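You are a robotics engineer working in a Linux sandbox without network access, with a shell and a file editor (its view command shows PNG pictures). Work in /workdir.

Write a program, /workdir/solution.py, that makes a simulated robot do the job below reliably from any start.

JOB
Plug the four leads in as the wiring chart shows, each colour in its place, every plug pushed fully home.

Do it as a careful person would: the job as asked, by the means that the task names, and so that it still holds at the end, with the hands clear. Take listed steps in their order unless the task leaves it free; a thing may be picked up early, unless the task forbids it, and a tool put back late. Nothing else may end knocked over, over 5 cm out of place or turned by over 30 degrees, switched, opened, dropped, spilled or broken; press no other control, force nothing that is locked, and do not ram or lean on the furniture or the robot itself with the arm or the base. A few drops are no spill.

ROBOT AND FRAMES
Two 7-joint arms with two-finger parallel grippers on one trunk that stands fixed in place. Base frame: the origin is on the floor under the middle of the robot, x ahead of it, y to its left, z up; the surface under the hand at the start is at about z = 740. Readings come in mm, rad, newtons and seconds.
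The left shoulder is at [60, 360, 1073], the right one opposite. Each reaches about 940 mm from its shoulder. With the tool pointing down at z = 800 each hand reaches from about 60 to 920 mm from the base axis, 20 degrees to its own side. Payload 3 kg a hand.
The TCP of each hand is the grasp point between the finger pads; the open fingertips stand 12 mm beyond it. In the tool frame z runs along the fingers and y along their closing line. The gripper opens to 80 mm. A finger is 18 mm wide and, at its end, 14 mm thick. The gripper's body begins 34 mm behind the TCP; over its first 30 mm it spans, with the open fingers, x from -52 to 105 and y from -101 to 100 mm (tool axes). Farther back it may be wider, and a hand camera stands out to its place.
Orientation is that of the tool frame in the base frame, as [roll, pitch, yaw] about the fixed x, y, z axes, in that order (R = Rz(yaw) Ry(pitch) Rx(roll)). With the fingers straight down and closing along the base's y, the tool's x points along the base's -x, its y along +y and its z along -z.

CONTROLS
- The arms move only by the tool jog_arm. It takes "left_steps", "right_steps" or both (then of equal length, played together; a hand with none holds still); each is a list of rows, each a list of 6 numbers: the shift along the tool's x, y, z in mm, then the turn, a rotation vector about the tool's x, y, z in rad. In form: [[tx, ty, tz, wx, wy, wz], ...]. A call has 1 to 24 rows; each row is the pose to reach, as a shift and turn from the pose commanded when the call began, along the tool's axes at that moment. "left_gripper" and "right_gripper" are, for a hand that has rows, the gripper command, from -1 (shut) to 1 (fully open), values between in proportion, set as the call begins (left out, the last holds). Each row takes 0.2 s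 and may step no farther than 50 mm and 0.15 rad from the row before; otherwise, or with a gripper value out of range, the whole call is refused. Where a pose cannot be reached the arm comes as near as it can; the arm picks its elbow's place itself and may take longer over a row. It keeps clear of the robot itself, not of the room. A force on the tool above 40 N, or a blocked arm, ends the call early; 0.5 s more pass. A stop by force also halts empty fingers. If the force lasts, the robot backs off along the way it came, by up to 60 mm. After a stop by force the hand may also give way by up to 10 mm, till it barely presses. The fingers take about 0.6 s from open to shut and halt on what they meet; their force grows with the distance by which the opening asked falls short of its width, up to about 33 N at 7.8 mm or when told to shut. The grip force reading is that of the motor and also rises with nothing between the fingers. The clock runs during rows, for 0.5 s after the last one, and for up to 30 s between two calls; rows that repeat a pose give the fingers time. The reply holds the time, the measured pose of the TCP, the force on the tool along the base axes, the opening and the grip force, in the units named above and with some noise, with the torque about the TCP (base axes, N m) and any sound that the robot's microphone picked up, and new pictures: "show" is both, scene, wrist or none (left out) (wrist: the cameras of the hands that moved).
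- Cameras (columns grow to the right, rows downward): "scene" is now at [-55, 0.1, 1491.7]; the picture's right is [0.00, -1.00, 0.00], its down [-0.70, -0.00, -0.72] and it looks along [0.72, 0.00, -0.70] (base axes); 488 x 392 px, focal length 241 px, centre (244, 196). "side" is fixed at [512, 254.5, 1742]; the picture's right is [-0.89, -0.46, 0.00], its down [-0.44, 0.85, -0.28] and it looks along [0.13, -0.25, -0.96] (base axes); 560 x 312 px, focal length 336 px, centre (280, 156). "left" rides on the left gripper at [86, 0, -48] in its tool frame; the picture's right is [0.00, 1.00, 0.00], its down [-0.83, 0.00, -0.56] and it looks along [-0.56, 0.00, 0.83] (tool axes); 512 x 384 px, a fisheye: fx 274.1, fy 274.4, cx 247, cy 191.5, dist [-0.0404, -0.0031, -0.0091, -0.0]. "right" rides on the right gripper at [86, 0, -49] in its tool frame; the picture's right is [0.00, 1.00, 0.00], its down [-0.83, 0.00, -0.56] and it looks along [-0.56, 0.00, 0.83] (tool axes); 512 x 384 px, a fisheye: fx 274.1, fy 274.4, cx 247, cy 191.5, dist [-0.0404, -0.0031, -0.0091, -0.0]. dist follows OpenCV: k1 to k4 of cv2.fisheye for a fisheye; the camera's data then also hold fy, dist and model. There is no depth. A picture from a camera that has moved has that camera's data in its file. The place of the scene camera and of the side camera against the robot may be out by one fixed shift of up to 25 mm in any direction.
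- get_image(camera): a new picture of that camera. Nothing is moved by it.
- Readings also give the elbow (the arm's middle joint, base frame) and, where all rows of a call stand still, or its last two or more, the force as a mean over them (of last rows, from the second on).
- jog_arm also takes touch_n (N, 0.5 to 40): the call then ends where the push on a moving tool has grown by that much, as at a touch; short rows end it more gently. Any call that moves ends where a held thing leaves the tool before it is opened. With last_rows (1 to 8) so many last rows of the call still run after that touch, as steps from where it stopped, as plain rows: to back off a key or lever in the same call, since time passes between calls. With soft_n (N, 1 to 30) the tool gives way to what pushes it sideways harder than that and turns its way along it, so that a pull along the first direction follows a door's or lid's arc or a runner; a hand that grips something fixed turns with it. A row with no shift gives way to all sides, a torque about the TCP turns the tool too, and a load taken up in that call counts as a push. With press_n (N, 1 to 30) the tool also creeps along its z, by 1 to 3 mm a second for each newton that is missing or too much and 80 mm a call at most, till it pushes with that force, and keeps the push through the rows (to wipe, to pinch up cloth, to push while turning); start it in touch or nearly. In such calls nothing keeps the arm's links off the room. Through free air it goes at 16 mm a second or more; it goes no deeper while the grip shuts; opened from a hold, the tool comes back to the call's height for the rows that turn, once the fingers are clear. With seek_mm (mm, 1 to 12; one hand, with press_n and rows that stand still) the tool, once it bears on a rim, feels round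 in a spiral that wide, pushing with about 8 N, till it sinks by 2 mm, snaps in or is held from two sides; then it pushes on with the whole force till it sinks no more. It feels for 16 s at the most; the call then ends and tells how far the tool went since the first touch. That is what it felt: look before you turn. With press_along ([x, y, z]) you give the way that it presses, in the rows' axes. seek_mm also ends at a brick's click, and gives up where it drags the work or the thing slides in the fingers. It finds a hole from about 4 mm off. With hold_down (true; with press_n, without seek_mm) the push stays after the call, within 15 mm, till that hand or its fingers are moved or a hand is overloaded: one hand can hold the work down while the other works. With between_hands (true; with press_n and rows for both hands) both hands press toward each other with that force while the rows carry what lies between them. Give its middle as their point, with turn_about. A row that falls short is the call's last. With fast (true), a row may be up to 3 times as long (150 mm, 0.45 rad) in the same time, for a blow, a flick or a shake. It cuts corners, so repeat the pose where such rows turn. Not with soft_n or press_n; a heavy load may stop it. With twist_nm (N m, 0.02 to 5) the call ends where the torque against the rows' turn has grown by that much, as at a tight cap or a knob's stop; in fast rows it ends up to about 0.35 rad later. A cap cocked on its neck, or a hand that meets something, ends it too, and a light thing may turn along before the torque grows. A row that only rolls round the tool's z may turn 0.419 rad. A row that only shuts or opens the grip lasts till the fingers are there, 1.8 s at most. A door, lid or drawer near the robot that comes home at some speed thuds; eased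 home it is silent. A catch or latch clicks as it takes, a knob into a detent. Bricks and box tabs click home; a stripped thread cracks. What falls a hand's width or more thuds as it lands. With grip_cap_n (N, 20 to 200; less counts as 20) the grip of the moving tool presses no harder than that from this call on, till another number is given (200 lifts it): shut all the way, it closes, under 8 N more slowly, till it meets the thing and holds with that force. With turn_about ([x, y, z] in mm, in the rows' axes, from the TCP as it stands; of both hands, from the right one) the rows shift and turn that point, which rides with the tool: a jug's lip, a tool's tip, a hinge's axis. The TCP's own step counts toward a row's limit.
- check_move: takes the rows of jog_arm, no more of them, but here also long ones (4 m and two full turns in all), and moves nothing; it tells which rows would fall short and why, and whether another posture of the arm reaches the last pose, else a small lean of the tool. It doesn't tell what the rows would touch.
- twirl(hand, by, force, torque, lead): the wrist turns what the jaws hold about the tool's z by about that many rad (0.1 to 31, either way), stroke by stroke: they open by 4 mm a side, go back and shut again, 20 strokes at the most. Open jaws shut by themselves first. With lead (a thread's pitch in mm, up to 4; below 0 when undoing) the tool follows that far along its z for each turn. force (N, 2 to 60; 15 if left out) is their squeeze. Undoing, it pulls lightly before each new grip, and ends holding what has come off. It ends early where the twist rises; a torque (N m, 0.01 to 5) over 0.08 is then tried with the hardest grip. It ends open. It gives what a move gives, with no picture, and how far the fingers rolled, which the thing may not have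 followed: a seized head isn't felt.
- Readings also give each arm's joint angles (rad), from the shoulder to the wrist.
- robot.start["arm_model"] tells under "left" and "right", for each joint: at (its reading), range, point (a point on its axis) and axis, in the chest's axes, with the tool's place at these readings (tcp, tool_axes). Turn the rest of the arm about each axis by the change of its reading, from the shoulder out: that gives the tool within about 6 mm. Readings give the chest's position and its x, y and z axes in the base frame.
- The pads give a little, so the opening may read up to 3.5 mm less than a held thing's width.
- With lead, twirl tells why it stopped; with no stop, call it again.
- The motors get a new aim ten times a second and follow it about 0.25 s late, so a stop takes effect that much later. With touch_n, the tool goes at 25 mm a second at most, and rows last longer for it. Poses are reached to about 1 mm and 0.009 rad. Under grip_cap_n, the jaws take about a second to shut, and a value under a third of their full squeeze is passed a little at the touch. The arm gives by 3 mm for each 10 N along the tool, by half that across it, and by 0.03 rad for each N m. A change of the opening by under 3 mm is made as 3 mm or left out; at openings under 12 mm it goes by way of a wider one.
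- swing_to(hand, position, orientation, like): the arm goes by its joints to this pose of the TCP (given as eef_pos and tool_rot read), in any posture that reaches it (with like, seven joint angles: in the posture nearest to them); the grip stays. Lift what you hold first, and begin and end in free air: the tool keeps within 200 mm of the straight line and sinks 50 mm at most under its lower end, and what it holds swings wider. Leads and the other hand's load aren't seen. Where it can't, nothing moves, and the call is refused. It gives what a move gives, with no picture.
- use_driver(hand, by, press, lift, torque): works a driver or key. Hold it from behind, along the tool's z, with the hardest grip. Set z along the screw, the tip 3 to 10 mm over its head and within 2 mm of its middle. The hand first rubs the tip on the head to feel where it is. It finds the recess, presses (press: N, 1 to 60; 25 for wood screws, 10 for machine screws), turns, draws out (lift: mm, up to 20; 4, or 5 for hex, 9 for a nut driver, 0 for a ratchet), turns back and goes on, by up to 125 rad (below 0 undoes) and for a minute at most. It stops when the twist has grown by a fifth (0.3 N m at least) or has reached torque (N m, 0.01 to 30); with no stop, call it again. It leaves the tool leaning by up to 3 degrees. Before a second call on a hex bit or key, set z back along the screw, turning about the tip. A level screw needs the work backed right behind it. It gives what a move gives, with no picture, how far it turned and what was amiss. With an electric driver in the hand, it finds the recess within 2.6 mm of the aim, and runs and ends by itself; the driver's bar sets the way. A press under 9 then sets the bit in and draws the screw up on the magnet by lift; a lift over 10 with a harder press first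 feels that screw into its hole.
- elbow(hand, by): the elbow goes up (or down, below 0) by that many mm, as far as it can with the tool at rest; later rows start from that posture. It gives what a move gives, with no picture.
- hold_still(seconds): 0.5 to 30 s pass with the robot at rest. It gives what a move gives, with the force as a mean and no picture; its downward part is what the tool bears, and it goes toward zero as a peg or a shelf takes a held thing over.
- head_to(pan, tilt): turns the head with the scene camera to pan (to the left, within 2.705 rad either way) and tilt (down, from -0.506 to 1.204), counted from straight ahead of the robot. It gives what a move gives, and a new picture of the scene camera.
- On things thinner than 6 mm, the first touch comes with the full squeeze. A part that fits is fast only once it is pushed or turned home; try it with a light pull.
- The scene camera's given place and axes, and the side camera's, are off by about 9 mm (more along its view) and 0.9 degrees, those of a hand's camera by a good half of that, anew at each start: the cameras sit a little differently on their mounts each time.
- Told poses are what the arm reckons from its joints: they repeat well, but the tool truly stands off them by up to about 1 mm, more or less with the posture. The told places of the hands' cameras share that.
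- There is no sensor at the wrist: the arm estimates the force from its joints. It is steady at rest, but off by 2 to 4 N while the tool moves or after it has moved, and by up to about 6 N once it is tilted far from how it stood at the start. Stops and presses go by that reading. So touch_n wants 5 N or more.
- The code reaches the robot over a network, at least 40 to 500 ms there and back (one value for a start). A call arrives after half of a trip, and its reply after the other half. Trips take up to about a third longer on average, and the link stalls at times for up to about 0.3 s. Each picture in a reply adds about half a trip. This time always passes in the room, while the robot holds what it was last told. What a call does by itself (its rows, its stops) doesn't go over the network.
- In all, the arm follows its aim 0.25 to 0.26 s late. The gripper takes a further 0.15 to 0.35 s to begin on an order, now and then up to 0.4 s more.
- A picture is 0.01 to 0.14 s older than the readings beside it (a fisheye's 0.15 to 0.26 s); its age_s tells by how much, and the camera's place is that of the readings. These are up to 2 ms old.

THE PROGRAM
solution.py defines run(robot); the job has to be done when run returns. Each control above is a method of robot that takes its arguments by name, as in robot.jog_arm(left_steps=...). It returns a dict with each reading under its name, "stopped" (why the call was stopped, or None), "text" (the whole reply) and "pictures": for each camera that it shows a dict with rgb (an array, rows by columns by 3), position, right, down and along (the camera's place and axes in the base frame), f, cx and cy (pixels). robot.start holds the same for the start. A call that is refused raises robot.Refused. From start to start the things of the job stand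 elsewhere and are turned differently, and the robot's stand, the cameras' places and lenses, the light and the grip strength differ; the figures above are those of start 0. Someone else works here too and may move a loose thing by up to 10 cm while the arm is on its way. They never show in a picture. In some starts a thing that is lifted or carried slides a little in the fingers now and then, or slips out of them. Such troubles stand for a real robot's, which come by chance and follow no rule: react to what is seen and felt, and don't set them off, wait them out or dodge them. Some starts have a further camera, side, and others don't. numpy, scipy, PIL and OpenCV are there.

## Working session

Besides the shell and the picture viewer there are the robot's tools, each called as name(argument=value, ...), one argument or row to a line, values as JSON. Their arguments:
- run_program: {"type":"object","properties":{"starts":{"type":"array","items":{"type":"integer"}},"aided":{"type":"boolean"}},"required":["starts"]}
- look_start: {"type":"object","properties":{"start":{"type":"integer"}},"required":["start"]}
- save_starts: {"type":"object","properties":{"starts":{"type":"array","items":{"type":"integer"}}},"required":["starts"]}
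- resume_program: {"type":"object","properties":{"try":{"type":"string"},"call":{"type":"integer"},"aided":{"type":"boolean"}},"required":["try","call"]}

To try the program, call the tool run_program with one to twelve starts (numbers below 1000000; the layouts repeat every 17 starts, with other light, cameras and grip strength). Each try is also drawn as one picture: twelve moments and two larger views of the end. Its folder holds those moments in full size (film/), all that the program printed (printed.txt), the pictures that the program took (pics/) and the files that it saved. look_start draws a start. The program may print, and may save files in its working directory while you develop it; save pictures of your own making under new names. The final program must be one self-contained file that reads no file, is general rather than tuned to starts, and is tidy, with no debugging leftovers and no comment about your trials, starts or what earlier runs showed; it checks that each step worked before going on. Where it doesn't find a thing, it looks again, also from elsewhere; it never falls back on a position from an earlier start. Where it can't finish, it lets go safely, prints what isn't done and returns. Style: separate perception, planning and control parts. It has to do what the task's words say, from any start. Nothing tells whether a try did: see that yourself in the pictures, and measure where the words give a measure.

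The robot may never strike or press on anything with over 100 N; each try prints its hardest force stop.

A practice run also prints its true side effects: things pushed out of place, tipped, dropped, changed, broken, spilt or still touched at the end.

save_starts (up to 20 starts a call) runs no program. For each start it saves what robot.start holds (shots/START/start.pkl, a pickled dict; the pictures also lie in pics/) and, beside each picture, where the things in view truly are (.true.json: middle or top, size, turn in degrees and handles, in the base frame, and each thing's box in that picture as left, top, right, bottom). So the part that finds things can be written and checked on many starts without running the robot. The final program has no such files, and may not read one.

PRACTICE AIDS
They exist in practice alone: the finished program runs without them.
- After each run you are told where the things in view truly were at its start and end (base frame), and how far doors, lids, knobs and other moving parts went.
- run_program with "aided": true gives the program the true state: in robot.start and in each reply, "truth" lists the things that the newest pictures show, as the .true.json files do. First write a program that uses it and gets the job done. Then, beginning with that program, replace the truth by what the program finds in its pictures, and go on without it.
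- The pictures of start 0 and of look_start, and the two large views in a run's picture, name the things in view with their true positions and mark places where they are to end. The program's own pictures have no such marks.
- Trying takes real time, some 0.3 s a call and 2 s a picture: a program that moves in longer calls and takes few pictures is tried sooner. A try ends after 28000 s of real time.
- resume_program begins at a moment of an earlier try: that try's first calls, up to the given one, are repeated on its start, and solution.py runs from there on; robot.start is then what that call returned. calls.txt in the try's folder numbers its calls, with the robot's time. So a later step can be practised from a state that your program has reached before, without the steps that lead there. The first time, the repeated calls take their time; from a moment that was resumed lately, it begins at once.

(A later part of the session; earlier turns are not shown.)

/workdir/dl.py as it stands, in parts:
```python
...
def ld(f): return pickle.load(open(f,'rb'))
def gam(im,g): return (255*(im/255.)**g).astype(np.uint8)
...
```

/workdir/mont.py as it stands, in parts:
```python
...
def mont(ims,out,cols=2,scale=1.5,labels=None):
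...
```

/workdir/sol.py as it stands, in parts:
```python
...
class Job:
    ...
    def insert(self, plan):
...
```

```bash
cd /workdir && cat parts/p5_rig.py parts/p6_job.py ex.py dev.py tb.py dl.py build.py
```

```text
# ======================================================================================
# Control
# ======================================================================================

class Setback(Exception):
    """A step did not work out; the job goes on from a fresh look."""


class Rig:
    """Moves the robot, takes pictures and keeps the latest readings."""

    def __init__(self, robot):
        self.robot = robot
        self.reading = robot.start
        self.models = {hand: ArmModel(robot.start, hand) for hand in HANDS}
        self.aims = {hand: self.pose(hand) for hand in HANDS}       # the poses last commanded
        self.cameras = {hand: Camera() for hand in HANDS}

    def pose(self, hand):
        return Pose(np.array(self.reading[f"{hand}_eef_pos"]),
                    Rotation.from_euler("xyz", self.reading[f"{hand}_tool_rot"]).as_matrix())

    def posture(self, hand):
        return np.array(self.reading[f"{hand}_joint angles"])

    def width(self, hand):
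        return self.reading[f"{hand}_width"]

    def force(self, hand):
        return np.array(self.reading[f"{hand}_contact_force"])

    def _call(self, control, **arguments):
        try:
            self.reading = getattr(self.robot, control)(**arguments)
        except self.robot.Refused as refusal:
            raise Setback(f"{control} was refused: {refusal}") from refusal
        return self.reading

    def wait(self, seconds):
        self._call("hold_still", seconds=seconds)

    def look(self, hand):
        picture = self.robot.get_image(camera=hand)["pictures"][hand]
        return View(picture, self.cameras[hand], self.pose(hand), self.width(hand))

    def rows(self, hand, rows, opening=None, **options):
        options[f"{hand}_steps"] = np.asarray(rows, float).tolist()
        if opening is not None:
            options[f"{hand}_gripper"] = float(opening / 40.0 - 1.0)
        return self._call("jog_arm", **options)

    def grip(self, hand, opening):
        self.rows(hand, np.zeros((1, 6)), opening)

    def jog(self, hand, goal, step=20.0, **options):
        """A short straight move in steps of at most so many mm."""
        here = self.aims[hand]
        count = here.steps_to(goal, step, 0.12)
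        whole = np.r_[here.to_tool(goal.position), rotation_vector(here.axes.T @ goal.axes)]
        if count > 24:
            count = max(24, here.steps_to(goal, 48.0, 0.14))
        reply = self.rows(hand, np.outer(np.arange(1, count + 1) / count, whole), **options)
        self.aims[hand] = self.pose(hand) if reply["stopped"] else goal
        if "touch_n" not in options:
            self._confirm(hand, goal)
        return reply

    def swing(self, hand, goal, posture):
        """A move by the joints."""
        angles = Rotation.from_matrix(goal.axes).as_euler("xyz")
        self._call("swing_to", hand=hand, position=goal.position.tolist(),
                   orientation=angles.tolist(), like=posture.tolist())
        self.aims[hand] = self.pose(hand) if self.reading["stopped"] else goal
        self._confirm(hand, goal)

    def _confirm(self, hand, goal):
        if self.reading["stopped"]:
            raise Setback(self.reading["stopped"])
        if self.pose(hand).steps_to(goal, 8.0, 0.06) > 1:
            raise Setback(f"the {hand} hand fell short of its goal")

    def follow(self, route, until=None, check=lambda: None):
        """Goes along the route, up to the given pose of it, in moves that hardly leave it."""
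        last = len(route.poses) - 1 if until is None else route.index(until)
        at = route.nearest(self.pose(route.hand), last)
        while at < last:
            at = self.models[route.hand].stride(route, at, last)
            self.swing(route.hand, route.poses[at], route.postures[at])
            check()

    def travel(self, route, blocks):
        """Goes through free air to the beginning of the route."""
        model = self.models[route.hand]
        way = model.transit(self.posture(route.hand), route.postures[0], blocks)
        if way is None:
            raise Setback(f"there is no free way for the {route.hand} arm")
        for posture in way[:-1]:
            self.swing(route.hand, model.pose_at(posture), posture)
        self.swing(route.hand, route.poses[0], route.postures[0])



UNSURVEYED = [Block(np.array([950.0, 0.0, TABLE_Z]), (250.0, 600.0, 120.0)),
              Block(np.array([1080.0, 0.0, TABLE_Z]), (170.0, 600.0, 290.0))]
# Views of the left hand, mirrored for the right: target x, y, distance, yaw, slant, camera ahead.
SURVEY = ((620, 300, 380, 0.0, 0.2, False), (740, 290, 320, 0.3, 0.5, False), (700, 200, 300, 0.0, 0.0, True),
          (720, 80, 300, -0.8, 0.7, False), (620, 50, 380, 0.0, 0.2, False))


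class Job:
    def __init__(self, robot):
        self.rig = Rig(robot)
        self.bench = Bench()
        self.planner = Planner(self.bench, self.rig.models)
        self.parked = set()

    def blocks(self):
        return self.bench.blocks() if self.bench.devices else UNSURVEYED

    def go(self, hand, poses):
        """Takes the hand to the first of these poses that it can reach."""
        for pose in poses:
            routes = self.rig.models[hand].routes([pose], self.blocks())
            routes.sort(key=lambda route: route.cost + 0.5 * np.linalg.norm(route.postures[0] - self.rig.posture(hand)))
            if routes and hand_room([pose], self.blocks(), 80.0) > 10.0:
                self.parked.discard(hand)
                return self.rig.travel(routes[0], self.blocks())
        raise Setback(f"the {hand} hand cannot reach its place")

    def park(self, hand):
        if hand not in self.parked:
            side = 1 if hand == "left" else -1
            self.go(hand, [Pose(np.array([330.0, side * 520.0, TABLE_Z + 340.0]), tool_axes(0.0, 0.0))])
            self.parked.add(hand)

    def make_way_for(self, hand):
        self.park(HANDS[hand == "left"])
        self.parked.discard(hand)

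    def survey(self):
        views, marks = [], []
        for hand, side in (("right", -1), ("left", 1)):
            self.make_way_for(hand)
            for x, y, distance, yaw, slant, ahead in SURVEY:
                target = np.array([x, side * y, DECK_Z])
                self.go(hand, [viewing_pose(target, distance, side * yaw, slant, ahead)])
                view = self.rig.look(hand)
                if view.camera.cast is None:
                    view.camera.cast = table_cast(view, target - 60.0 * level(0.0))
                views.append(view)
                marks += find_marks(view, np.array([770.0, target[1], 0.0]), 640.0, np.radians(np.arange(-42, 43, 7)))
        groups = group_marks(marks)
        calibrate(groups)
        devices, spare = assemble_devices(groups)
        strobes = sorted([d for d in devices if d.kind == "STROBE"], key=lambda d: -d.origin[1])
        for device in devices:
            device.name = device.kind
        for i, device in enumerate(strobes):
            device.name = f"STROBE {i + 1}"
        self.bench.devices = {device.name: device for device in devices}
        self.bench.wiring = {"YELLOW": (("PEDAL", "OUT"), ("CONTROL", "PEDAL")), "RED": (("CONTROL", "OUT"), ("STROBE 1", "IN")),
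                             "BLUE": (("STROBE 1", "LINK"), ("STROBE 2", "IN")), "GREEN": (("STROBE 2", "LINK"), ("STROBE 3", "IN"))}
        for view in sorted(views, key=lambda view: -view.axes[2, 2]):
            note_leads(self.bench, view, COLOURS)
        print(len(devices), spare, {c: len(p) for c, p in self.bench.loose.items()})

    def look_at_table(self, hand):
        view = self.rig.look(hand)
        note_leads(self.bench, view, [colour for colour in self.bench.wiring if self.bench.open_ends(colour)])
        return view

    def aim(self, plan):
        """Brings the hand over the plug, as it lies now, and gives the plan that fits that."""
        rig, bench, hand = self.rig, self.bench, plan.hand
        self.make_way_for(hand)
        rig.travel(plan.route, bench.blocks())
        rig.grip(hand, 60.0)
        self.look_at_table(hand)
        rig.grip(hand, OPENING)
        near = [plug for plug in bench.loose[plan.colour] if flat_distance(plug.middle, plan.plug.middle) < 25.0 and plug is not plan.plug]
        if not near:
            raise Setback(f"the {plan.colour} plug is not where it was")
        plan = replace(plan, plug=near[0], poses=plan.poses | picking_poses(near[0], plan.grip))
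        plan = self.planner.routed(plan, hand, rig.posture(hand))
        if plan is None:
            raise Setback("the plug lies otherwise than was thought")
        return plan

    def pick(self, plan):
        rig, hand = self.rig, plan.hand
        rig.jog(hand, plan.poses["above"])
        rig.jog(hand, plan.poses["grip"].shifted(8.0 * UP))
        rig.jog(hand, plan.poses["grip"].shifted(-5.0 * UP), step=2.0, touch_n=6.0)
        rig.look(hand)
        rig.grip(hand, 0.0)
        rig.look(hand)
        if not 11.0 < rig.width(hand) < 15.0:
            raise Setback(f"the fingers missed the {plan.colour} plug")
        rig.jog(hand, plan.poses["above"])

    def insert(self, plan):
        rig, hand = self.rig, plan.hand
        hold = plan.grip.hold()
        place, yaw = self.bench.place(plan.socket), yaw_of(plan.poses["seat"].axes[:, 2])
        rig.jog(hand, standing_pose(hold, place + 6.0 * UP, yaw))
        rig.look(hand)
        rig.jog(hand, standing_pose(hold, place - 12.0 * UP, yaw), step=2.0, touch_n=12.0)
        if hold.in_base(rig.pose(hand)).point(PIN_END)[2] > DECK_Z - 6.0:
            rig.look(hand)
            rig.rows(hand, np.zeros((1, 6)), press_n=12.0, seek_mm=7.0, press_along=hold.axis.tolist())
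        rig.jog(hand, rig.pose(hand).shifted((standing_pose(hold, place, 0).position[2] - PIN_DEPTH - 9.0 - rig.pose(hand).position[2]) * UP), step=2.0, touch_n=28.0)
        rig.look(hand)
        rig.grip(hand, OPENING)
        here = rig.pose(hand)
        rig.jog(hand, here.shifted(-70.0 * here.axes[:, 2]))
        rig.look(hand)
        self.bench.plugged.add(plan.socket)

    def lay(self, plan):
        rig, hand = self.rig, plan.hand
        rig.jog(hand, plan.poses["rest"].shifted(8.0 * UP))
        rig.jog(hand, plan.poses["rest"].shifted(-5.0 * UP), step=2.0, touch_n=6.0)
        rig.grip(hand, OPENING)
        rig.jog(hand, plan.poses["over"])

    def step(self, colour):
        rig = self.rig
        plan = self.planner.next_step(colour)
        if plan is None:
            raise Setback(f"no {colour} plug can be taken")
        plan = self.aim(plan)
        print(rig.robot.n, colour, plan.socket, plan.hand, "cost %.1f" % plan.route.cost, "spot", plan.spot, plan.socket and self.bench.place(plan.socket))
        self.pick(plan)
        self.bench.loose[colour], self.bench.cords[colour] = [], np.zeros((0, 3))
        for name in ("lifted", "carried", "lowered", "ready", "hover", "over"):
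            if name in plan.poses:
                rig.follow(plan.route, plan.poses[name])
                if name == "carried":
                    rig.wait(1.5)
                if name in ("carried", "ready", "hover"):
                    rig.look(plan.hand)
        if plan.socket:
            self.insert(plan)
        else:
            self.lay(plan)
        if self.bench.open_ends(colour):
            target = plan.spot + 40.0 * level(0.0) if plan.socket else plan.poses["rest"].position - 50.0 * level(0.0)
            self.go(plan.hand, [viewing_pose(target, 330.0, 0.0, 0.2)])
            self.look_at_table(plan.hand)
            print("  other end", [(p.middle.round(), round(np.degrees(yaw_of(p.axis)))) for p in self.bench.loose[colour]])
"""truth-based experiment helpers"""
import sys
sys.path.insert(0,'/workdir')
from sol import *
from dev import Logged
from tb import NM,NAMES,WIR,true_plug
class Ex(Job):
    def __init__(s,robot):
        s.L=Logged(robot); super().__init__(s.L); s.bench.wiring=WIR
        s.park('right'); s.park('left'); s.truth()
        from dl import S8,survey,true_devices
        t0=next(t for t in robot.start['truth'] if t['name'] in NM)
        for k in S8:
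            T=true_devices(survey(k))
            if flat_distance(T[t0['name']][0],np.array(t0['centre'])-42.5*level(np.radians(t0['yaw']+90)))<3:
                for n,(p,y) in T.items(): s.bench.devices[NM[n]]=Device(NAMES.get(n,'STROBE'),p,y,NM[n])
                break
    def truth(s):
        T=s.L.r.get_image(camera='scene')['truth']; b=s.bench; b.loose={c:[] for c in WIR}
        for t in T:
            if t['name'] in NM:
                y=np.radians(t['yaw']+90); b.devices[NM[t['name']]]=Device(NAMES.get(t['name'],'STROBE'),at_height(np.array(t['centre'])-42.5*level(y),784),y,NM[t['name']])
            if t['name'].endswith(' plug') and t['centre'][2]<760: b.loose[t['name'].split()[0].upper()].append(true_plug(t))
        return T
    def rep(s,tag,c,h,cams=('scene',)):
        T=[]
        for cam in cams:
            T=s.L.get_image(camera=cam)['truth']
            if sum(t['name']==c.lower()+' plug' for t in T)==2: break
        P=[true_plug(t) for t in T if t['name']==c.lower()+' plug']; tcp=s.rig.pose(h).position
        P.sort(key=lambda p:np.linalg.norm(p.middle-tcp))
        print(tag,'t',s.L.last['time'],'tcp',tcp.round(),*[f"| {(p.middle-tcp).round()} yaw {np.degrees(yaw_of(p.axis)):.0f} tilt {np.degrees(np.arccos(-p.axis[2])):.0f}" for p in P])
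    def why(s,P,h):
        K=list(P); B=s.bench.blocks()
        print('room',{k:round(r) for a,k in zip(K,K[1:]) if (r:=hand_room(subdivided([P[a],P[k]],25,.2),B,OPENING))<3})
        for i in range(2,len(K)+1):
            if not s.rig.models[h].routes([P[k] for k in K[:i]],B,1): print('fails at',K[i-1],P[K[i-1]].position,bool(s.rig.models[h].routes([P[K[i-1]]],B))); break
"""dev helpers: logging wrapper around the robot"""
import pickle,numpy as np,time
np.set_printoptions(precision=2,suppress=True,linewidth=170)
class Logged:
    def __init__(s,robot,verbose=True):
        s.r=robot; s.start=robot.start; s.Refused=robot.Refused; s.last=robot.start; s.n=0; s.truth=robot.start.get('truth'); s.f=open('log.txt','w'); s.npic=0
        pickle.dump({k:v for k,v in robot.start.items() if k!='pictures'},open('start.pkl','wb'))
    def __getattr__(s,name):
        def f(**k):
            s.n+=1
            try: r=getattr(s.r,name)(**k)
            except s.Refused as e:
                print(s.n,name,'REFUSED',e,file=s.f,flush=True); raise
            if r.get('truth') is not None: s.truth=r['truth']
            if 'left_eef_pos' in r:
                s.last=r
                h=k.get('hand') or ('left' if 'left_steps' in k else 'right' if 'right_steps' in k else None)
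                ex=[l[:500] for l in r['text'].split('\n') if not l.startswith(('left_','right_','chest','head ','time','left joints','right joints','stops so far','truth'))]
                o={a:b for a,b in k.items() if a in('touch_n','press_n','seek_mm','left_gripper','right_gripper','soft_n')}
                if h: print(s.n,name,h[0],f"t={r['time']} p={r[h+'_eef_pos']} F={r[h+'_contact_force']} w={r[h+'_width']} q={np.array(r[h+'_joint angles'])}",
                    ('dq=%.2f'%np.abs(np.array(k['like'])-r[h+'_joint angles']).max()) if 'like' in k else '',o or '',ex or '',file=s.f,flush=True)
                else: print(s.n,name,r['time'],ex or '',file=s.f,flush=True)
            for c,p in (r.get('pictures') or {}).items():
                pickle.dump({'pic':p,'cam':c,'call':s.n,'truth':r.get('truth'),'state':{a:b for a,b in s.last.items() if a not in('pictures','text','truth','arm_model')}},open(f'd{s.npic}.pkl','wb'))
                print(s.n,name,c,f'd{s.npic}',file=s.f,flush=True); s.npic+=1
            return r
        return f
from dl import *
NAMES={'foot switch':'PEDAL','strobe controller':'CONTROL'}
NM={'foot switch':'PEDAL','strobe controller':'CONTROL','first strobe':'STROBE 1','second strobe':'STROBE 2','third strobe':'STROBE 3'}
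WIR={"YELLOW": (("PEDAL", "OUT"), ("CONTROL", "PEDAL")), "RED": (("CONTROL", "OUT"), ("STROBE 1", "IN")),"BLUE": (("STROBE 1", "LINK"), ("STROBE 2", "IN")), "GREEN": (("STROBE 2", "LINK"), ("STROBE 3", "IN"))}
def true_plug(t):
    y=np.radians(t['yaw']+90); tl=np.radians(t['tilt']); ax=level(y)*np.sin(tl)-UP*np.cos(tl)
    return Plug(np.array(t['centre'])-11*ax,ax)
class R: pass
def job_for(s):
    ds=survey(s); r=R(); r.start=ld(f'runs/008_start{s}/start.pkl'); j=Job(r); b=j.bench
    for n,(p,y) in true_devices(ds).items(): b.devices[NM[n]]=Device(NAMES.get(n,'STROBE'),p,y,NM[n])
    b.wiring=WIR
    cams={h:Camera(ld('mounts.pkl')[s][h]) for h in HANDS}
    for n in (0,2,3,4,1,6,8,9,10,7):
        v=view(ds[n],cams[ds[n]['cam']])
        if v.camera.cast is None: v.camera.cast=table_cast(v,np.array([560,v.position[1]*.7,0]))
        note_leads(b,v,COLOURS)
    return j
import pickle,glob,sys,os,time
from sol import *
from mont import mont
np.set_printoptions(precision=2,suppress=True,linewidth=170)
def ld(f): return pickle.load(open(f,'rb'))
def gam(im,g): return (255*(im/255.)**g).astype(np.uint8)
def view(d,cam=None):
    h=d['cam']; s=d['state']
    return View(d['pic'],cam or Camera(),Pose(np.array(s[h+'_eef_pos']),Rotation.from_euler('xyz',s[h+'_tool_rot']).as_matrix()),s[h+'_width'])
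S8=[0,2,4,5,9,11,13,16,120,122,128,130]
def survey(s): return [ld(f'/workdir/runs/008_start{s}/d{n}.pkl') for n in range(12)]
def true_devices(ds):
    o={}
    for d in ds:
        for t in d['truth'] or []:
            if t['name'] in('foot switch','strobe controller') or t['name'].endswith(' strobe'):
                yaw=np.radians(t['yaw']+90); o[t['name']]=(at_height(np.array(t['centre'])-42.5*level(yaw),784),yaw)
    return o
import glob,sys
src=''.join(open(f).read() for f in sorted(glob.glob('/workdir/parts/p*.py')))
open('/workdir/sol.py','w').write(src)
if len(sys.argv)>1: open('/workdir/solution.py','w').write(src)
```

```bash
cd /workdir && cat parts/p2b_sockets.py parts/p2c_leads.py; cat solution.py; cat lg.py tt.py shw.py shs.py mock.py t_plan.py mont.py
```

```text
def plane_grid(middle, up, right, height, width, step):
    """Points in rows and columns, as a picture of this plane would have them."""
    rows = np.arange(-round(height / 2 / step), round(height / 2 / step) + 1) * step
    columns = np.arange(-round(width / 2 / step), round(width / 2 / step) + 1) * step
    return middle - rows[:, None, None] * up + columns[None, :, None] * right


def level_grid(middle, yaw, height, width, step):
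    return plane_grid(middle, level(yaw), level(yaw - np.pi / 2), height, width, step)


def blurred(image, sigma):
    return cv2.GaussianBlur(image, (0, 0), sigma)


def likeness(image, pattern):
    """The normalised correlation with the pattern, at each place of the pattern's middle."""
    rows, columns = (size // 2 for size in pattern.shape)
    scores = np.nan_to_num(cv2.matchTemplate(image, pattern, cv2.TM_CCOEFF_NORMED))
    return np.pad(scores, ((rows, rows), (columns, columns)))


@cache
def lettering(text, height, width):
    """Bold white capitals that fill a picture of this size."""
    sheet = np.zeros((200, 130 * len(text)), np.uint8)
    left = 20
    for letter in text:
        cv2.putText(sheet, letter, (left, 150), cv2.FONT_HERSHEY_SIMPLEX, 4.0, 255, 19, cv2.LINE_AA)
        (advance, _), _ = cv2.getTextSize(letter, cv2.FONT_HERSHEY_SIMPLEX, 4.0, 1)
        left += advance + 6
    x, y, w, h = cv2.boundingRect(sheet)
    return cv2.resize(sheet[y:y + h, x:x + w], (width, height), interpolation=cv2.INTER_AREA) / np.float32(255)


# ---- Sockets and boxes

LABEL_SIZES = {"IN": (11.5, 16.0), "LINK": (11.5, 36.5), "OUT": (11.3, 32.0), "PEDAL": (9.7, 44.5)}
LABEL_OFFSET = 18.5                 # a label's middle lies so far in front of its socket
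MARK_OFFSET = 8.0                   # and the middle of the pattern of both so far


@dataclass
class Mark:
    """A socket, with its label, as one picture shows it."""
    label: str
    view: View
    pixel: np.ndarray
    yaw: float
    score: float

    @property
    def place(self):
        return self.view.on_level(self.pixel, DECK_Z)


def ring_pattern(grid, ring):
    radius = np.linalg.norm(grid, axis=-1)
    return np.interp(radius, [3.0, 4.0, 5.2, 5.8, 8.2, 8.8], [-0.9, -0.3, 0.2 * ring, ring, ring, 0.0]).astype(np.float32)


def detail(image, step):
    """The image without its noise and without its shadows' slow changes."""
    return blurred(image, 0.7 / step) - blurred(image, 5.0 / step)


@cache
def mark_pattern(label, step):
    fine = step / 5
    grid = level_grid(-MARK_OFFSET * level(0.0), 0.0, 60.0, 70.0, fine)
    pattern = ring_pattern(grid, 0.15 if label == "PEDAL" else 0.6)
    height, width = (round(size / fine) for size in LABEL_SIZES[label])
    top = (len(pattern) - height) // 2 + round((LABEL_OFFSET - MARK_OFFSET) / fine)
    left = (pattern.shape[1] - width) // 2
    pattern[top:top + height, left:left + width] = lettering(label, height, width)
    pattern = detail(blurred(pattern, 0.8 / fine), fine)
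    rows, columns = (size // 2 + 5 * np.arange(-round(half / step), round(half / step) + 1)
                     for size, half in zip(pattern.shape, (20.0, 26.0)))
    return pattern[np.ix_(rows, columns)]


def centre_ring(view, place):
    """The pixel of the middle of the socket near this place."""
    step = 0.25
    grid = level_grid(place, 0.0, 27.0, 27.0, step)
    image = view.sample(view.grey, grid)
    offsets = level_grid(np.zeros(3), 0.0, 20.0, 20.0, step)
    patterns = [blurred(ring_pattern(offsets, ring), 0.9 / step) for ring in (0.1, 0.7)]
    scores = max((likeness(image - blurred(image, 8.0 / step), pattern) for pattern in patterns), key=np.max)
    return view.project(grid[np.unravel_index(scores.argmax(), scores.shape)]), scores.max()


def find_marks(view, middle, size, yaws, least=0.69):
    """The sockets that the picture shows within a square of this size."""
    step = 1.25
    found = []
    for yaw in yaws:
        grid = level_grid(at_height(middle, DECK_Z), yaw, size, size, step)
        image = detail(view.sample(view.grey, grid), step)
        shown = cv2.blur(view.sample(view.clear, grid), (33, 33)) > 0.9
        for label in LABEL_SIZES:
            scores = likeness(image, mark_pattern(label, step)) * shown
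            peaks = (scores > least) & (scores == cv2.dilate(scores, np.ones((9, 9), np.uint8)))
            found += [(score, label, yaw, place + MARK_OFFSET * level(yaw))
                      for score, place in zip(scores[peaks], grid[peaks])]
    marks = []
    for score, label, yaw, place in sorted(found, key=lambda hit: -hit[0]):
        if all(flat_distance(place, mark.place) > 40.0 for mark in marks):
            marks.append(Mark(label, view, centre_ring(view, place)[0], yaw, score))
    return marks


def group_marks(marks):
    """The marks that show one and the same socket, socket by socket."""
    groups = []
    for mark in sorted(marks, key=lambda mark: -mark.score):
        same = [group for group in groups if flat_distance(group[0].place, mark.place) < 45.0]
        if not same:
            groups.append([mark])
        elif same[0][0].label == mark.label:
            same[0].append(mark)
    return groups


def calibrate(groups):
    """Corrects the cameras' mounts so that all pictures agree on where the sockets are."""
    cameras = list({id(mark.view.camera): mark.view.camera for group in groups for mark in group}.values())
    spread = np.array([4.0, 4.0, 8.0, 0.008, 0.008, 0.008])
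    count = 6 * len(cameras)

    def misfit(unknowns):
        for camera, mount in zip(cameras, unknowns[:count].reshape(-1, 6)):
            camera.mount = mount * spread
        errors = [mark.view.project(at_height(place, DECK_Z)) - mark.pixel
                  for group, place in zip(groups, unknowns[count:].reshape(-1, 2)) for mark in group]
        return np.r_[2.0 * np.ravel(errors), unknowns[:count]]

    unknowns = np.r_[np.zeros(count), np.ravel([group[0].place[:2] for group in groups])]
    for loss in ("linear", "soft_l1"):
        unknowns = least_squares(misfit, unknowns, loss=loss, f_scale=2.0).x
    misfit(unknowns)


def assemble_devices(groups):
    """The boxes that these sockets make up, and the places of the sockets left over."""
    sockets = [(group[0].label, np.median([mark.place for mark in group], 0),
                np.mean([mark.yaw for mark in group])) for group in groups]
    devices, spare = [], set(range(len(sockets)))
    for (i, (first, left, yaw)), (j, (second, right, _)) in itertools.permutations(enumerate(sockets), 2):
        for name, kind in KINDS.items():
            beside = flat_distance(left + SOCKET_PITCH * level(yaw - np.pi / 2), right) < 20.0
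            if kind.labels == (first, second) and beside:
                devices.append(Device(name, (left + right) / 2, yaw_of(left - right) - np.pi / 2))
                spare -= {i, j}
    lone = [i for i in spare if (sockets[i][0],) == KINDS["PEDAL"].labels]
    if len(lone) == 1 and any(device.kind == "CONTROL" for device in devices):
        devices.append(Device("PEDAL", *sockets[lone[0]][1:]))
        spare -= set(lone)
    return devices, [sockets[i][1] for i in spare]


# ---- Leads

# The colours as (log red/green, log blue/green), less those of the table top.
COLOURS = {"YELLOW": (0.22, -1.05), "RED": (1.15, -0.15), "BLUE": (-0.38, 0.55), "GREEN": (-0.8, -0.7)}
LYING_Z = TABLE_Z + BARREL_RADIUS


def chroma(view):
    logs = np.log(blurred(view.rgb.astype(np.float32), 0.8) + 8.0)
    return logs[..., ::2] - logs[..., 1:2]


def table_cast(view, middle):
    """The hue of the table top around this point, as this camera sees it."""
    grid = level_grid(at_height(middle, TABLE_Z), 0.0, 300.0, 300.0, 4.0)
    return np.median(view.sample(chroma(view), grid)[view.sample(view.clear, grid) > 0.5], 0)


def tint(view, colour):
    """How much of the colour each pixel has: about 1 on a thing of that colour."""
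    hue, wanted = chroma(view) - view.camera.cast, np.array(COLOURS[colour], np.float32)
    along, across = hue @ wanted, hue @ np.array([-wanted[1], wanted[0]])
    return np.clip((along - np.abs(across)) / (wanted @ wanted), 0.0, 1.0)


def table_mask(view, blocks):
    """1 where the picture shows what lies on the table, 0 on the hand and the blocks."""
    mask = view.clear.copy()
    shares = np.array(list(itertools.product((-1, -0.5, 0, 0.5, 1), repeat=3)))
    for block in blocks:
        points = block.middle + (shares * (np.array(block.half) + 3.0)) @ rotation(UP * block.yaw).T
        points = points[(unit(points - view.position) @ view.axes[:, 2] > 0.0) & (points[:, 2] > TABLE_Z - 5)]
        if len(points):
            cv2.fillConvexPoly(mask, cv2.convexHull(view.project(points).astype(np.int32)), 0)
    return mask


def lying_plug(view, shade, place):
    """The plug whose barrel lies near this place, and how well the picture bears it out."""
    step = 0.5
    for _ in range(3):
        grid = level_grid(place, 0.0, 64.0, 64.0, step)
        patch = blurred(view.sample(shade, grid), 0.7 / step)
        solid = (patch > 0.5 * np.median(patch[56:73, 56:73])).astype(np.uint8)
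        solid = cv2.morphologyEx(solid, cv2.MORPH_OPEN, cv2.getStructuringElement(cv2.MORPH_ELLIPSE, (19, 19)))
        parts = cv2.connectedComponents(solid)[1]
        if not parts[64, 64]:
            return None, 0.0
        points = grid[parts == parts[64, 64]]
        place = points.mean(0)
    spread, axes = np.linalg.eigh(np.cov(points[:, :2].T))
    width, length = np.sqrt(12 * spread)
    if not (9.0 < width < 22.0 and 20.0 < length < 42.0):
        return None, 0.0
    plugs = [Plug(place, sign * np.r_[axes[:, 1], 0.0]) for sign in (1, -1)]
    votes = [pin_evidence(view, shade, plug) for plug in plugs]
    return plugs[int(np.argmax(votes))], abs(votes[0] - votes[1])


def pin_evidence(view, shade, plug):
    """Large if the cord leaves the plug behind its black boot and the pin stands out ahead."""
    def strip(image, start, end, half):
        middle = plug.point((start + end) / 2)
        return view.sample(image, level_grid(middle, yaw_of(plug.axis), end - start, 2 * half, 1.0))
    cord = strip(shade, -46.0, -32.0, 9.0).max(1).mean() / strip(shade, -10.0, 10.0, 3.0).mean()
    boot = strip(view.grey, -25.0, -19.0, 4.0).min(1).mean()
    return min(cord, 0.7) - 0.5 * boot


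def note_leads(bench, view, colours):
    """Puts what the picture shows of these leads in the place of what was known of that part
    of the table."""
    step, reach = 2.0, 500.0
    mask = table_mask(view, bench.blocks())
    inner = cv2.erode(mask, np.ones((25, 25), np.uint8), borderValue=0)
    grid = level_grid(at_height(view.position, LYING_Z), 0.0, 800.0, 800.0, step)

    def shown(points, image):
        seen = view.sample(image, points) > 0.5
        return seen & (np.linalg.norm(points - view.position, axis=-1) < reach)

    def whole(plug):
        return shown(np.array([[plug.point(-30.0), plug.point(20.0)]]), inner).all()

    for colour in colours:
        shade = tint(view, colour) * mask
        top = view.sample(shade, grid) * shown(grid, mask)
        thick = blurred(top, 5.0 / step)
        peaks = (thick > 0.47) & (thick == cv2.dilate(thick, np.ones((11, 11), np.uint8)))
        fits = [lying_plug(view, shade, place) for place in grid[peaks][np.argsort(-thick[peaks])]]
        fresh = [plug for plug, sureness in fits if sureness > 0.15 and whole(plug)]
        plugs = []
        for plug in fresh + [plug for plug in bench.loose.get(colour, []) if not whole(plug)]:
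            if all(flat_distance(plug.middle, other.middle) > 12.0 for other in plugs):
                plugs.append(plug)
        bench.loose[colour] = plugs[:2]
        points = grid[(top > 0.2) & (top > blurred(top, 6.0 / step) + 0.1)]
        old = bench.cords.get(colour, points[:0])
        bench.cords[colour] = np.vstack([points, old[~shown(old[None], mask)[0]] if len(old) else old])
import sys
sys.path.insert(0,'/workdir')
from ex import *
def run(robot):
    j=Ex(robot); b=j.bench; rig=j.rig; c='YELLOW'; h='left'; so=WIR[c][0]
    plug=max(b.loose[c],key=lambda p:p.middle[1]); place=b.place(so); G=PLUGGING_GRIP; yaw=-0.35
    P=picking_poses(plug,G)
    P['raised']=Pose(at_height(plug.point(-40),1100),G.pose(plug).axes)
    E=plugging_poses(P['raised'],place,yaw,-1)
    way=level(0.8); spot=place-290*way
    P['half']=Pose(P['raised'].position,E['halfway'].axes); P['up']=Pose(P['raised'].position,E['seat'].axes)
    P['carried']=Pose(at_height(spot-50*level(yaw),1070),E['seat'].axes)
    P['landed']=Pose(at_height(spot-50*level(yaw),1005),E['seat'].axes)
    P['mid']=Pose(at_height(spot+70*way,930),E['seat'].axes)
    P['low']=Pose(at_height(spot+170*way,875),E['seat'].axes)
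    P['hover']=E['hover']; P['seat']=E['seat']
    plan=j.planner.routed(Plan(c,plug,G,P,so,spot),h)
    if plan is None: return j.why(P,h)
    j.make_way_for(h); rig.travel(plan.route,b.blocks()); rig.grip(h,OPENING); j.pick(plan)
    for n in ('raised','up','carried','landed','mid','low','hover'):
        rig.follow(plan.route,P[n]); j.rep(n,c,h)
        if n in('raised','up','carried'):
            for i in range(4): rig.wait(.7); j.rep('  ',c,h)
    print('spot',spot,'place',place)
    try: j.insert(plan)
    except Setback as e: print(e)
    j.park(h); j.rep('end',c,h); print([(p.middle-place,np.degrees(yaw_of(p.axis))) for p in (j.truth() and b.loose[c])])
import sys,re
d,a=sys.argv[1],int(sys.argv[2]); b=int(sys.argv[3]) if len(sys.argv)>3 else 9999
for l in open(f'runs/{d}/log.txt'):
    m=re.match(r'\d+',l)
    if m and a<=int(m[0])<=b:
        if '-q' not in sys.argv: l=re.sub(r' q=\[.*?\]','',l)
        print(l.rstrip().replace('jog_arm','jog').replace('get_image','img')[:230])
from dl import *
d,c=sys.argv[1],sys.argv[2]; a=int(sys.argv[3]); b=int(sys.argv[4]) if len(sys.argv)>4 else 999
for n in range(a,b+1):
    try: p=ld(f'runs/{d}/d{n}.pkl')
    except: break
    print(f"d{n} c{p['call']}",np.round(p['state'][p['cam']+'_eef_pos']),[([int(v) for v in t['centre']],int(wrap(np.radians(t['yaw']+90))*57.3),t['tilt']) for t in p['truth'] or [] if t['name']==c+' plug'],[[[int(v) for v in k] for k in t['corners']] for t in p['truth'] or [] if t['name']==c+' lead'] if '-c' in sys.argv else '')
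from dl import *
d=sys.argv[1]; ns=[int(a) for a in sys.argv[2:]]
ims=[];L=[]
for n in ns:
    p=ld(f'runs/{d}/d{n}.pkl'); ims.append(gam(p['pic']['rgb'],.7)[::-1,::-1]); L.append(f"d{n} c{p['call']}")
mont(ims,'v/a.png',4 if len(ns)>6 else 3,.8 if len(ns)>6 else 1,L)
from dl import *
ims=[];L=[]
box=eval(os.environ.get('BOX','(70,260,80,330)'))
for a in sys.argv[1:]:
    d,ns=a.split(':')
    N=len(glob.glob(f'runs/{d}/d*.pkl'))
    for n in map(int,ns.split(',')):
        n%=N; p=ld(f'runs/{d}/d{n}.pkl'); im=p['pic']['rgb']
        if p['cam']=='scene': im=cv2.resize(gam(im,.6)[box[0]:box[1],box[2]:box[3]],(512,384),interpolation=cv2.INTER_CUBIC)
        else: im=gam(im,.7)[::-1,::-1]
        ims.append(im); L.append(f"{d[4:]} d{n} c{p['call']}")
mont(ims,'v/a.png',int(os.environ.get('C',4)),float(os.environ.get('Z',.75)),L)
"""kinematic stand-in for the robot: catches plain errors before a real run"""
from dl import *
class Mock:
    class Refused(Exception): pass
    def __init__(s,k):
        s.start=ld(f'/workdir/runs/008_start{k}/start.pkl'); s.r=dict(s.start); s.r['stopped']=None; s.r['text']=''; s.ds=survey(k)
        s.T=list({(t['name'],tuple(t['centre'])):t for d in s.ds for t in d['truth']}.values())
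    def get_image(s,camera): return {'pictures':{camera:s.ds[0]['pic']},'truth':s.T}
    def swing_to(s,hand,position,orientation,like):
        s.r[hand+'_eef_pos']=position; s.r[hand+'_tool_rot']=orientation; s.r[hand+'_joint angles']=like; return dict(s.r)
    def hold_still(s,seconds): return dict(s.r)
    def jog_arm(s,**k):
        for h in HANDS:
            if h+'_steps' in k:
                row=np.array(k[h+'_steps'][-1]); R=Rotation.from_euler('xyz',s.r[h+'_tool_rot']).as_matrix()
                s.r[h+'_eef_pos']=list(s.r[h+'_eef_pos']+R@row[:3]); s.r[h+'_tool_rot']=list(Rotation.from_matrix(R@rotation(row[3:])).as_euler('xyz'))
                if h+'_gripper' in k: s.r[h+'_width']=max(13,40*(k[h+'_gripper']+1))
        return dict(s.r)
if __name__=='__main__':
    import runpy; os.makedirs('/tmp/mock',exist_ok=True); os.chdir('/tmp/mock')
    for k in sys.argv[1:]: runpy.run_path('/workdir/solution.py')['run'](Mock(int(k)))
from tb import *
for s in map(int,sys.argv[1:]):
    j=job_for(s); b=j.bench; P=Planner(b,j.rig.models); print(s)
    for c in ('GREEN','BLUE','YELLOW','RED'):
        for k in range(4):
            if not b.open_ends(c): break
            t=time.time(); p=P.next_step(c)
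            if p is None: print('   NONE',c,[round(P.finger_room(c,q)) for q in b.loose[c]],'t %.1f'%(time.time()-t)); break
            print('  ',c,p.socket,p.hand,'cost %.1f'%p.route.cost,'yaw %.2f'%yaw_of(list(p.poses.values())[-1].axes[:,2]),p.spot if p.socket else list(p.poses.values())[-1].position,'t %.1f'%(time.time()-t))
            b.cords[c]=np.zeros((0,3))
            if p.socket:
                b.plugged.add(p.socket)
                b.loose[c]=[Plug(p.spot,level(np.pi))] if p.spot is not None else []
            else: b.loose[c]=[p.grip.hold().in_base(p.poses['rest'])]
import sys,pickle,cv2,numpy as np
def mont(ims,out,cols=2,scale=1.5,labels=None):
    o=[]
    for i,im in enumerate(ims):
        im=cv2.resize(np.ascontiguousarray(im),None,fx=scale,fy=scale,interpolation=cv2.INTER_CUBIC)
        if labels: cv2.putText(im,str(labels[i]),(4,16),0,.55,(255,255,0),1,cv2.LINE_AA)
        o.append(im)
    h=max(i.shape[0] for i in o); w=max(i.shape[1] for i in o)
    o=[np.pad(i,((0,h-i.shape[0]),(0,w-i.shape[1]),(0,0))) for i in o]
    while len(o)%cols: o.append(o[0]*0)
    cv2.imwrite(out,np.vstack([np.hstack(o[i:i+cols]) for i in range(0,len(o),cols)])[...,::-1])
if __name__=='__main__':
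    d=sys.argv[1]; cols=int(sys.argv[2]); sc=float(sys.argv[3]); names=sys.argv[4:]
    ims=[pickle.load(open(f'{d}/{n}.pkl','rb'))['pic']['rgb'][::-1,::-1] for n in names]
    mont(ims,'/workdir/v/a.png',cols,sc,names)
```

View /workdir/start0/pics/000_scene.png

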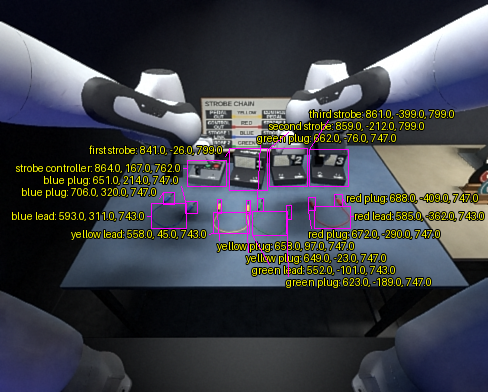

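```bash
cd /workdir && ls runs | tr '\n' ' ' && python3 tt.py 009_start0 yellow 10 && python3 tt.py 009_start5 yellow 10 && python3 tt.py 009_start16 yellow 10; ls runs/012_*; python3 lg.py 012_start0 20 80 | tail -40
```

```text
002_start0 003_start0 004_start0 005_start0 006_start0 008_start0 008_start11 008_start120 008_start122 008_start128 008_start13 008_start130 008_start16 008_start2 008_start4 008_start5 008_start9 009_start0 009_start16 009_start5 010_start0 010_start5 011_start0 011_start5 012_start0 012_start5 d10 c34 [627.  98. 849.] [([658, 97, 747], -4, 90), ([649, -23, 747], -4, 90)] 
d11 c39 [646.  97. 757.] [([658, 97, 747], -4, 90), ([649, -23, 747], -4, 90)] 
d12 c41 [646.  97. 757.] [([658, 96, 747], -5, 90), ([649, -23, 747], -4, 90)] 
d13 c49 [ 736.  403. 1105.] [([747, 396, 1096], -30, 91), ([691, 457, 807], 161, 6)] 
d14 c56 [791. 323. 872.] [([797, 322, 857], -175, 6), ([798, 268, 748], -64, 82)] 
d15 c58 [866. 323. 862.] [([872, 323, 847], -175, 6), ([795, 270, 748], -80, 82)] 
d16 c60 [865. 323. 843.] [([872, 322, 828], -175, 6), ([795, 270, 748], -80, 82)] 
d17 c63 [865. 324. 826.] [([872, 324, 811], -175, 4), ([795, 269, 747], -89, 90)] 
d18 c66 [816. 325. 873.] [([870, 321, 813], 123, 5), ([794, 270, 748], -61, 82)] 
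d19 c69 [711. 438. 994.] [([870, 321, 813], 123, 5), ([794, 270, 748], -61, 82)] 
d10 c34 [511. 120. 849.] [([531, 245, 747], 9, 90), ([549, 126, 747], 9, 90)] 
d11 c39 [534. 124. 754.] [([531, 245, 747], 9, 90), ([549, 126, 747], 9, 90)] 
d12 c41 [534. 124. 754.] [([531, 245, 747], 9, 90), ([549, 125, 747], 9, 90)] 
d13 c50 [ 598.  501. 1105.] [([582, 568, 818], 115, 17), ([612, 494, 1098], -30, 90)] 
d14 c57 [654. 421. 872.] [([640, 450, 759], -173, 63), ([662, 422, 857], -179, 1)] 
d15 c59 [729. 422. 862.] [([675, 430, 756], 175, 68), ([737, 422, 848], -177, 2)] 
d16 c61 [728. 420. 843.] [([676, 429, 753], 168, 73), ([737, 421, 829], -176, 2)] 
d17 c64 [728. 422. 806.] [([676, 429, 752], 163, 75), ([737, 421, 792], -176, 1)] 
d10 c34 [618. 222. 849.] [([651, 210, 747], -21, 90), ([614, 101, 747], -20, 90)] 
d11 c39 [636. 214. 755.] [([651, 210, 747], -21, 90), ([614, 101, 747], -20, 90)] 
d12 c41 [636. 214. 755.] [([651, 209, 747], -21, 90), ([614, 101, 747], -20, 90)] 
d13 c48 [ 630.  437. 1105.] [([646, 440, 1097], 9, 90), ([520, 360, 827], -150, 18)] 
d14 c54 [705. 464. 872.] [([712, 465, 856], -176, 1), ([663, 252, 748], -166, 81)] 
d15 c56 [780. 464. 862.] [([787, 465, 846], -176, 1), ([675, 262, 748], -136, 81)] 
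d16 c58 [779. 465. 843.] [([787, 465, 827], -176, 1), ([674, 254, 748], -123, 82)] 
d17 c61 [780. 464. 808.] [([788, 464, 792], -176, 1), ([674, 237, 748], -103, 88)] 
runs/012_start0:
calls.txt
d0.pkl
d1.pkl
d10.pkl
d11.pkl
d12.pkl
d13.pkl
d14.pkl
d15.pkl
d16.pkl
d17.pkl
d18.pkl
d19.pkl
d2.pkl
d20.pkl
d21.pkl
d22.pkl
d23.pkl
d24.pkl
d3.pkl
d4.pkl
d5.pkl
d6.pkl
d7.pkl
d8.pkl
d9.pkl
film
film.png
log.txt
pics
printed.txt
solution.py
start.pkl

runs/012_start5:
calls.txt
d0.pkl
d1.pkl
d10.pkl
d11.pkl
d12.pkl
d13.pkl
d14.pkl
d15.pkl
d16.pkl
d17.pkl
d18.pkl
d19.pkl
d2.pkl
d20.pkl
d21.pkl
d22.pkl
d23.pkl
d24.pkl
d3.pkl
d4.pkl
d5.pkl
d6.pkl
d7.pkl
d8.pkl
d9.pkl
film
film.png
log.txt
pics
printed.txt
solution.py
start.pkl
28 swing_to l t=38.1 p=[607.2, 100.9, 1099.8] F=[0.0, 1.1, -1.8] w=13.0 dq=0.04
29 img scene d7
30 hold_still 39.4
31 img scene d8
32 hold_still 40.8
33 img scene d9
34 hold_still 42.1
35 img scene d10
36 hold_still 43.5
37 img scene d11
38 swing_to l t=44.4 p=[620.5, 134.3, 1069.6] F=[-1.7, 1.7, -1.6] w=13.0 dq=0.05
39 img scene d12
40 hold_still 45.8
41 img scene d13
42 hold_still 47.1
43 img scene d14
44 hold_still 48.5
45 img scene d15
46 hold_still 49.8
47 img scene d16
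48 swing_to l t=51.0 p=[620.5, 133.8, 1004.6] F=[0.7, 0.5, -0.7] w=13.0 dq=0.03
49 img scene d17
50 swing_to l t=52.1 p=[683.9, 156.3, 954.6] F=[1.7, -0.3, -0.9] w=13.0 dq=0.03
51 swing_to l t=53.1 p=[716.3, 167.3, 929.9] F=[0.0, 0.5, -1.6] w=13.0 dq=0.03
52 img scene d18
53 swing_to l t=54.4 p=[785.7, 239.0, 874.8] F=[-1.8, 0.0, -1.4] w=13.0 dq=0.04
54 img scene d19
55 swing_to l t=55.9 p=[860.6, 327.7, 861.8] F=[-0.1, 1.3, -1.6] w=13.0 dq=0.04
56 img scene d20
57 jog l t=56.7 p=[860.9, 328.4, 843.3] F=[-1.1, -0.1, -1.1] w=13.0
58 img left d21
59 jog l t=59.3 p=[861.5, 327.7, 828.7] F=[3.6, 1.4, 6.4] w=13.0  {'touch_n': 12.0}
60 jog l t=62.6 p=[862.1, 327.4, 810.1] F=[0.4, -0.1, 19.6] w=13.0  {'touch_n': 28.0} ['heard: snap']
61 img left d22
62 jog l t=64.9 p=[862.1, 327.4, 810.0] F=[0.2, 0.0, -0.5] w=30.0  {'left_gripper': -0.25}
63 jog l t=66.3 p=[814.6, 345.2, 858.5] F=[0.0, 0.4, -0.8] w=30.0
64 img left d23
65 swing_to l t=69.1 p=[653.8, 458.3, 980.6] F=[-0.3, -0.4, -2.7] w=30.0 dq=0.01
66 swing_to l t=71.1 p=[330.2, 519.5, 1079.5] F=[-0.9, 1.2, -1.5] w=30.0 dq=0.12
67 img scene d24
```

```bash
cd /workdir && cat > /tmp/c.py <<'E'
import sys; sys.path.insert(0,'/workdir')
from dl import *
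ims=[];L=[]
for r in ('009_start0','009_start5','009_start16'):
    for n in (12,13,14,15,16):
        p=ld(f'runs/{r}/d{n}.pkl'); im=p['pic']['rgb'][140:384,170:330]
        ims.append(gam(im,.6)); L.append(f'{r[9:]} d{n}')
mont(ims,'v/a.png',8,1.5,L)
E
python3 /tmp/c.py
```

```text
(no output)
```

View /workdir/v/a.png

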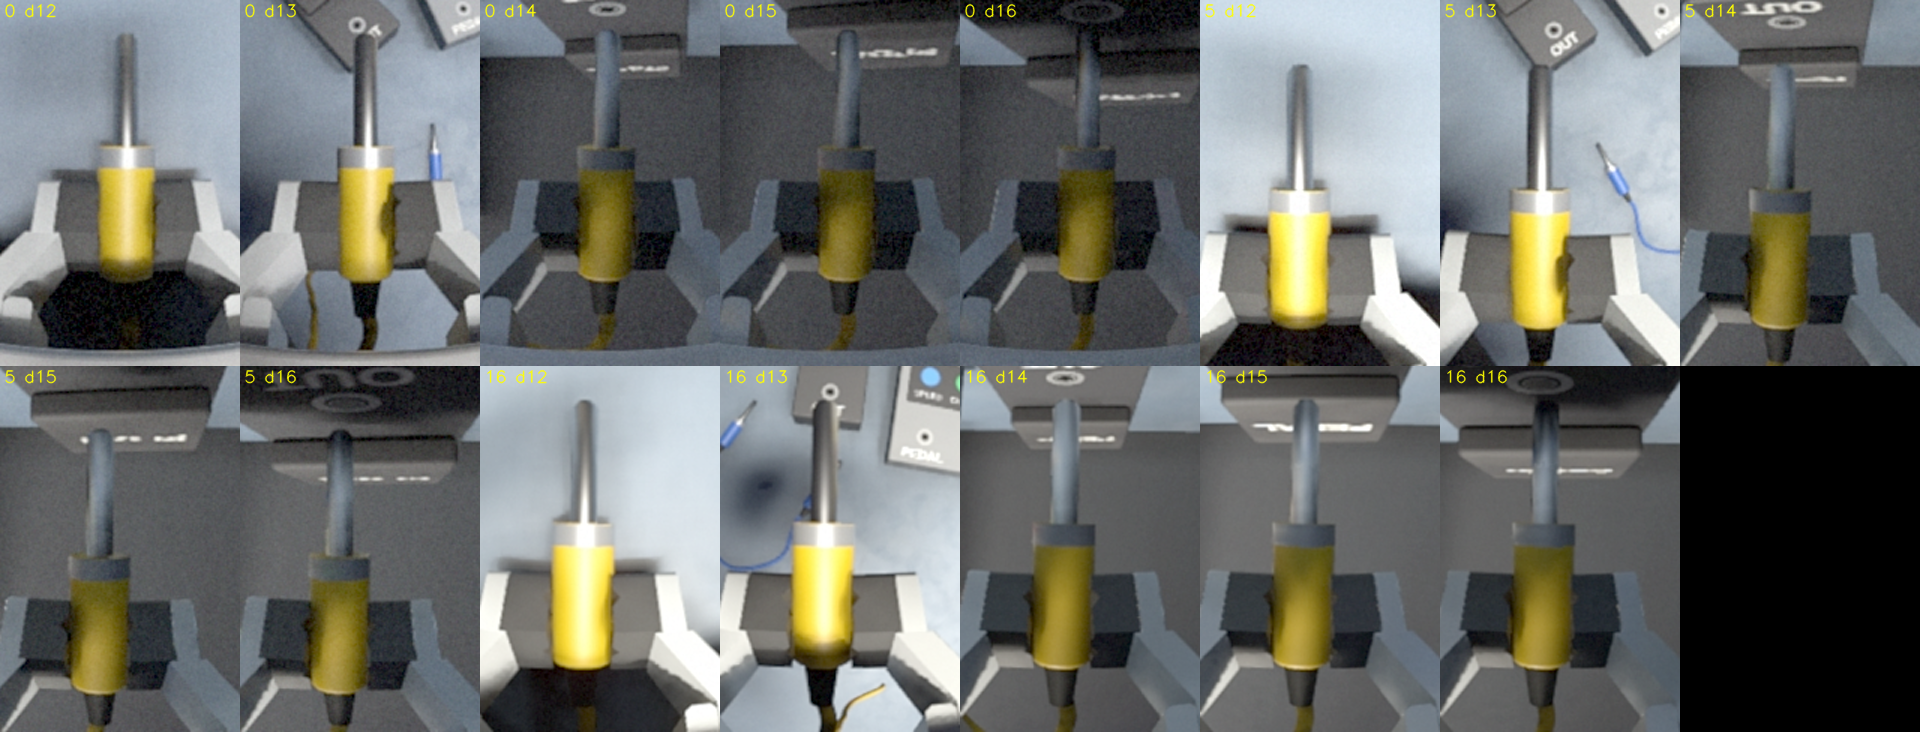

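```bash
cd /workdir && python3 -c "
from dl import *
for r,n in (('009_start0',15),('009_start5',15)):
    p=ld(f'runs/{r}/d{n}.pkl')
    for t in p['truth']:
        if 'yellow' in t['name']: print(t)
    print({k:v for k,v in p['pic'].items() if k!='rgb'})
"; nproc; ps aux --sort=-%cpu | head -5
```

```text
{'name': 'yellow lead', 'centre': [833.0, 241.0, 842.0], 'corners': [[881.0, 313.0, 904.0], [876.0, 323.0, 888.0], [792.0, 196.0, 779.0], [798.0, 192.0, 798.0]], 'top_z': 904.0}
{'name': 'yellow plug', 'centre': [872.0, 323.0, 847.0], 'size': [14.0, 14.0, 76.0], 'yaw': 95.0, 'tilt': 6, 'foot_top_z': [808.0, 885.0]}
{'name': 'yellow plug', 'centre': [795.0, 270.0, 748.0], 'size': [14.0, 14.0, 76.0], 'yaw': -170.0, 'tilt': 82, 'foot_top_z': [733.0, 764.0]}
{'position': array([771. , 322.7, 837.3]), 'right': array([-0.,  1.,  0.]), 'down': array([ 0.19, -0.  ,  0.98]), 'along': array([ 0.98,  0.  , -0.19]), 'f': 274.1, 'cx': 247.0, 'cy': 191.5, 'fy': 274.4, 'dist': array([-0.04, -0.  , -0.01, -0.  ]), 'model': 'fisheye', 'age_s': 0.168}
{'name': 'yellow lead', 'centre': [739.0, 375.0, 855.0], 'corners': [[756.0, 361.0, 896.0], [739.0, 422.0, 884.0], [694.0, 402.0, 770.0], [739.0, 345.0, 820.0]], 'top_z': 927.0}
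{'name': 'yellow plug', 'centre': [675.0, 430.0, 756.0], 'size': [14.0, 14.0, 76.0], 'yaw': 85.0, 'tilt': 68, 'foot_top_z': [734.0, 779.0]}
{'name': 'yellow plug', 'centre': [737.0, 422.0, 848.0], 'size': [14.0, 14.0, 76.0], 'yaw': 93.0, 'tilt': 2, 'foot_top_z': [810.0, 886.0]}
{'position': array([634. , 421.7, 837.5]), 'right': array([ 0.,  1., -0.]), 'down': array([ 0.19, -0.  ,  0.98]), 'along': array([ 0.98, -0.  , -0.19]), 'f': 274.1, 'cx': 247.0, 'cy': 191.5, 'fy': 274.4, 'dist': array([-0.04, -0.  , -0.01, -0.  ]), 'model': 'fisheye', 'age_s': 0.233}
2
USER       PID %CPU %MEM    VSZ   RSS TTY      STAT START   TIME COMMAND
root         1  0.4  0.3  64932 12980 ?        S<Ll 16:17   0:15 /process_api --firecracker-init --addr 0.0.0.0:2024 --max-ws-buffer-size 32768 --block-local-connections --log-vsock-port 5002 --control-vsock-port 5001 --listen-vsock-port 2024 --tcp-readiness-only --auth-required
root      1316  0.2  0.0      0     0 ?        I    16:32   0:06 [kdamond.0]
root      1252  0.0  0.0      0     0 ?        I    16:28   0:02 [kworker/0:1-cgroup_free]
```

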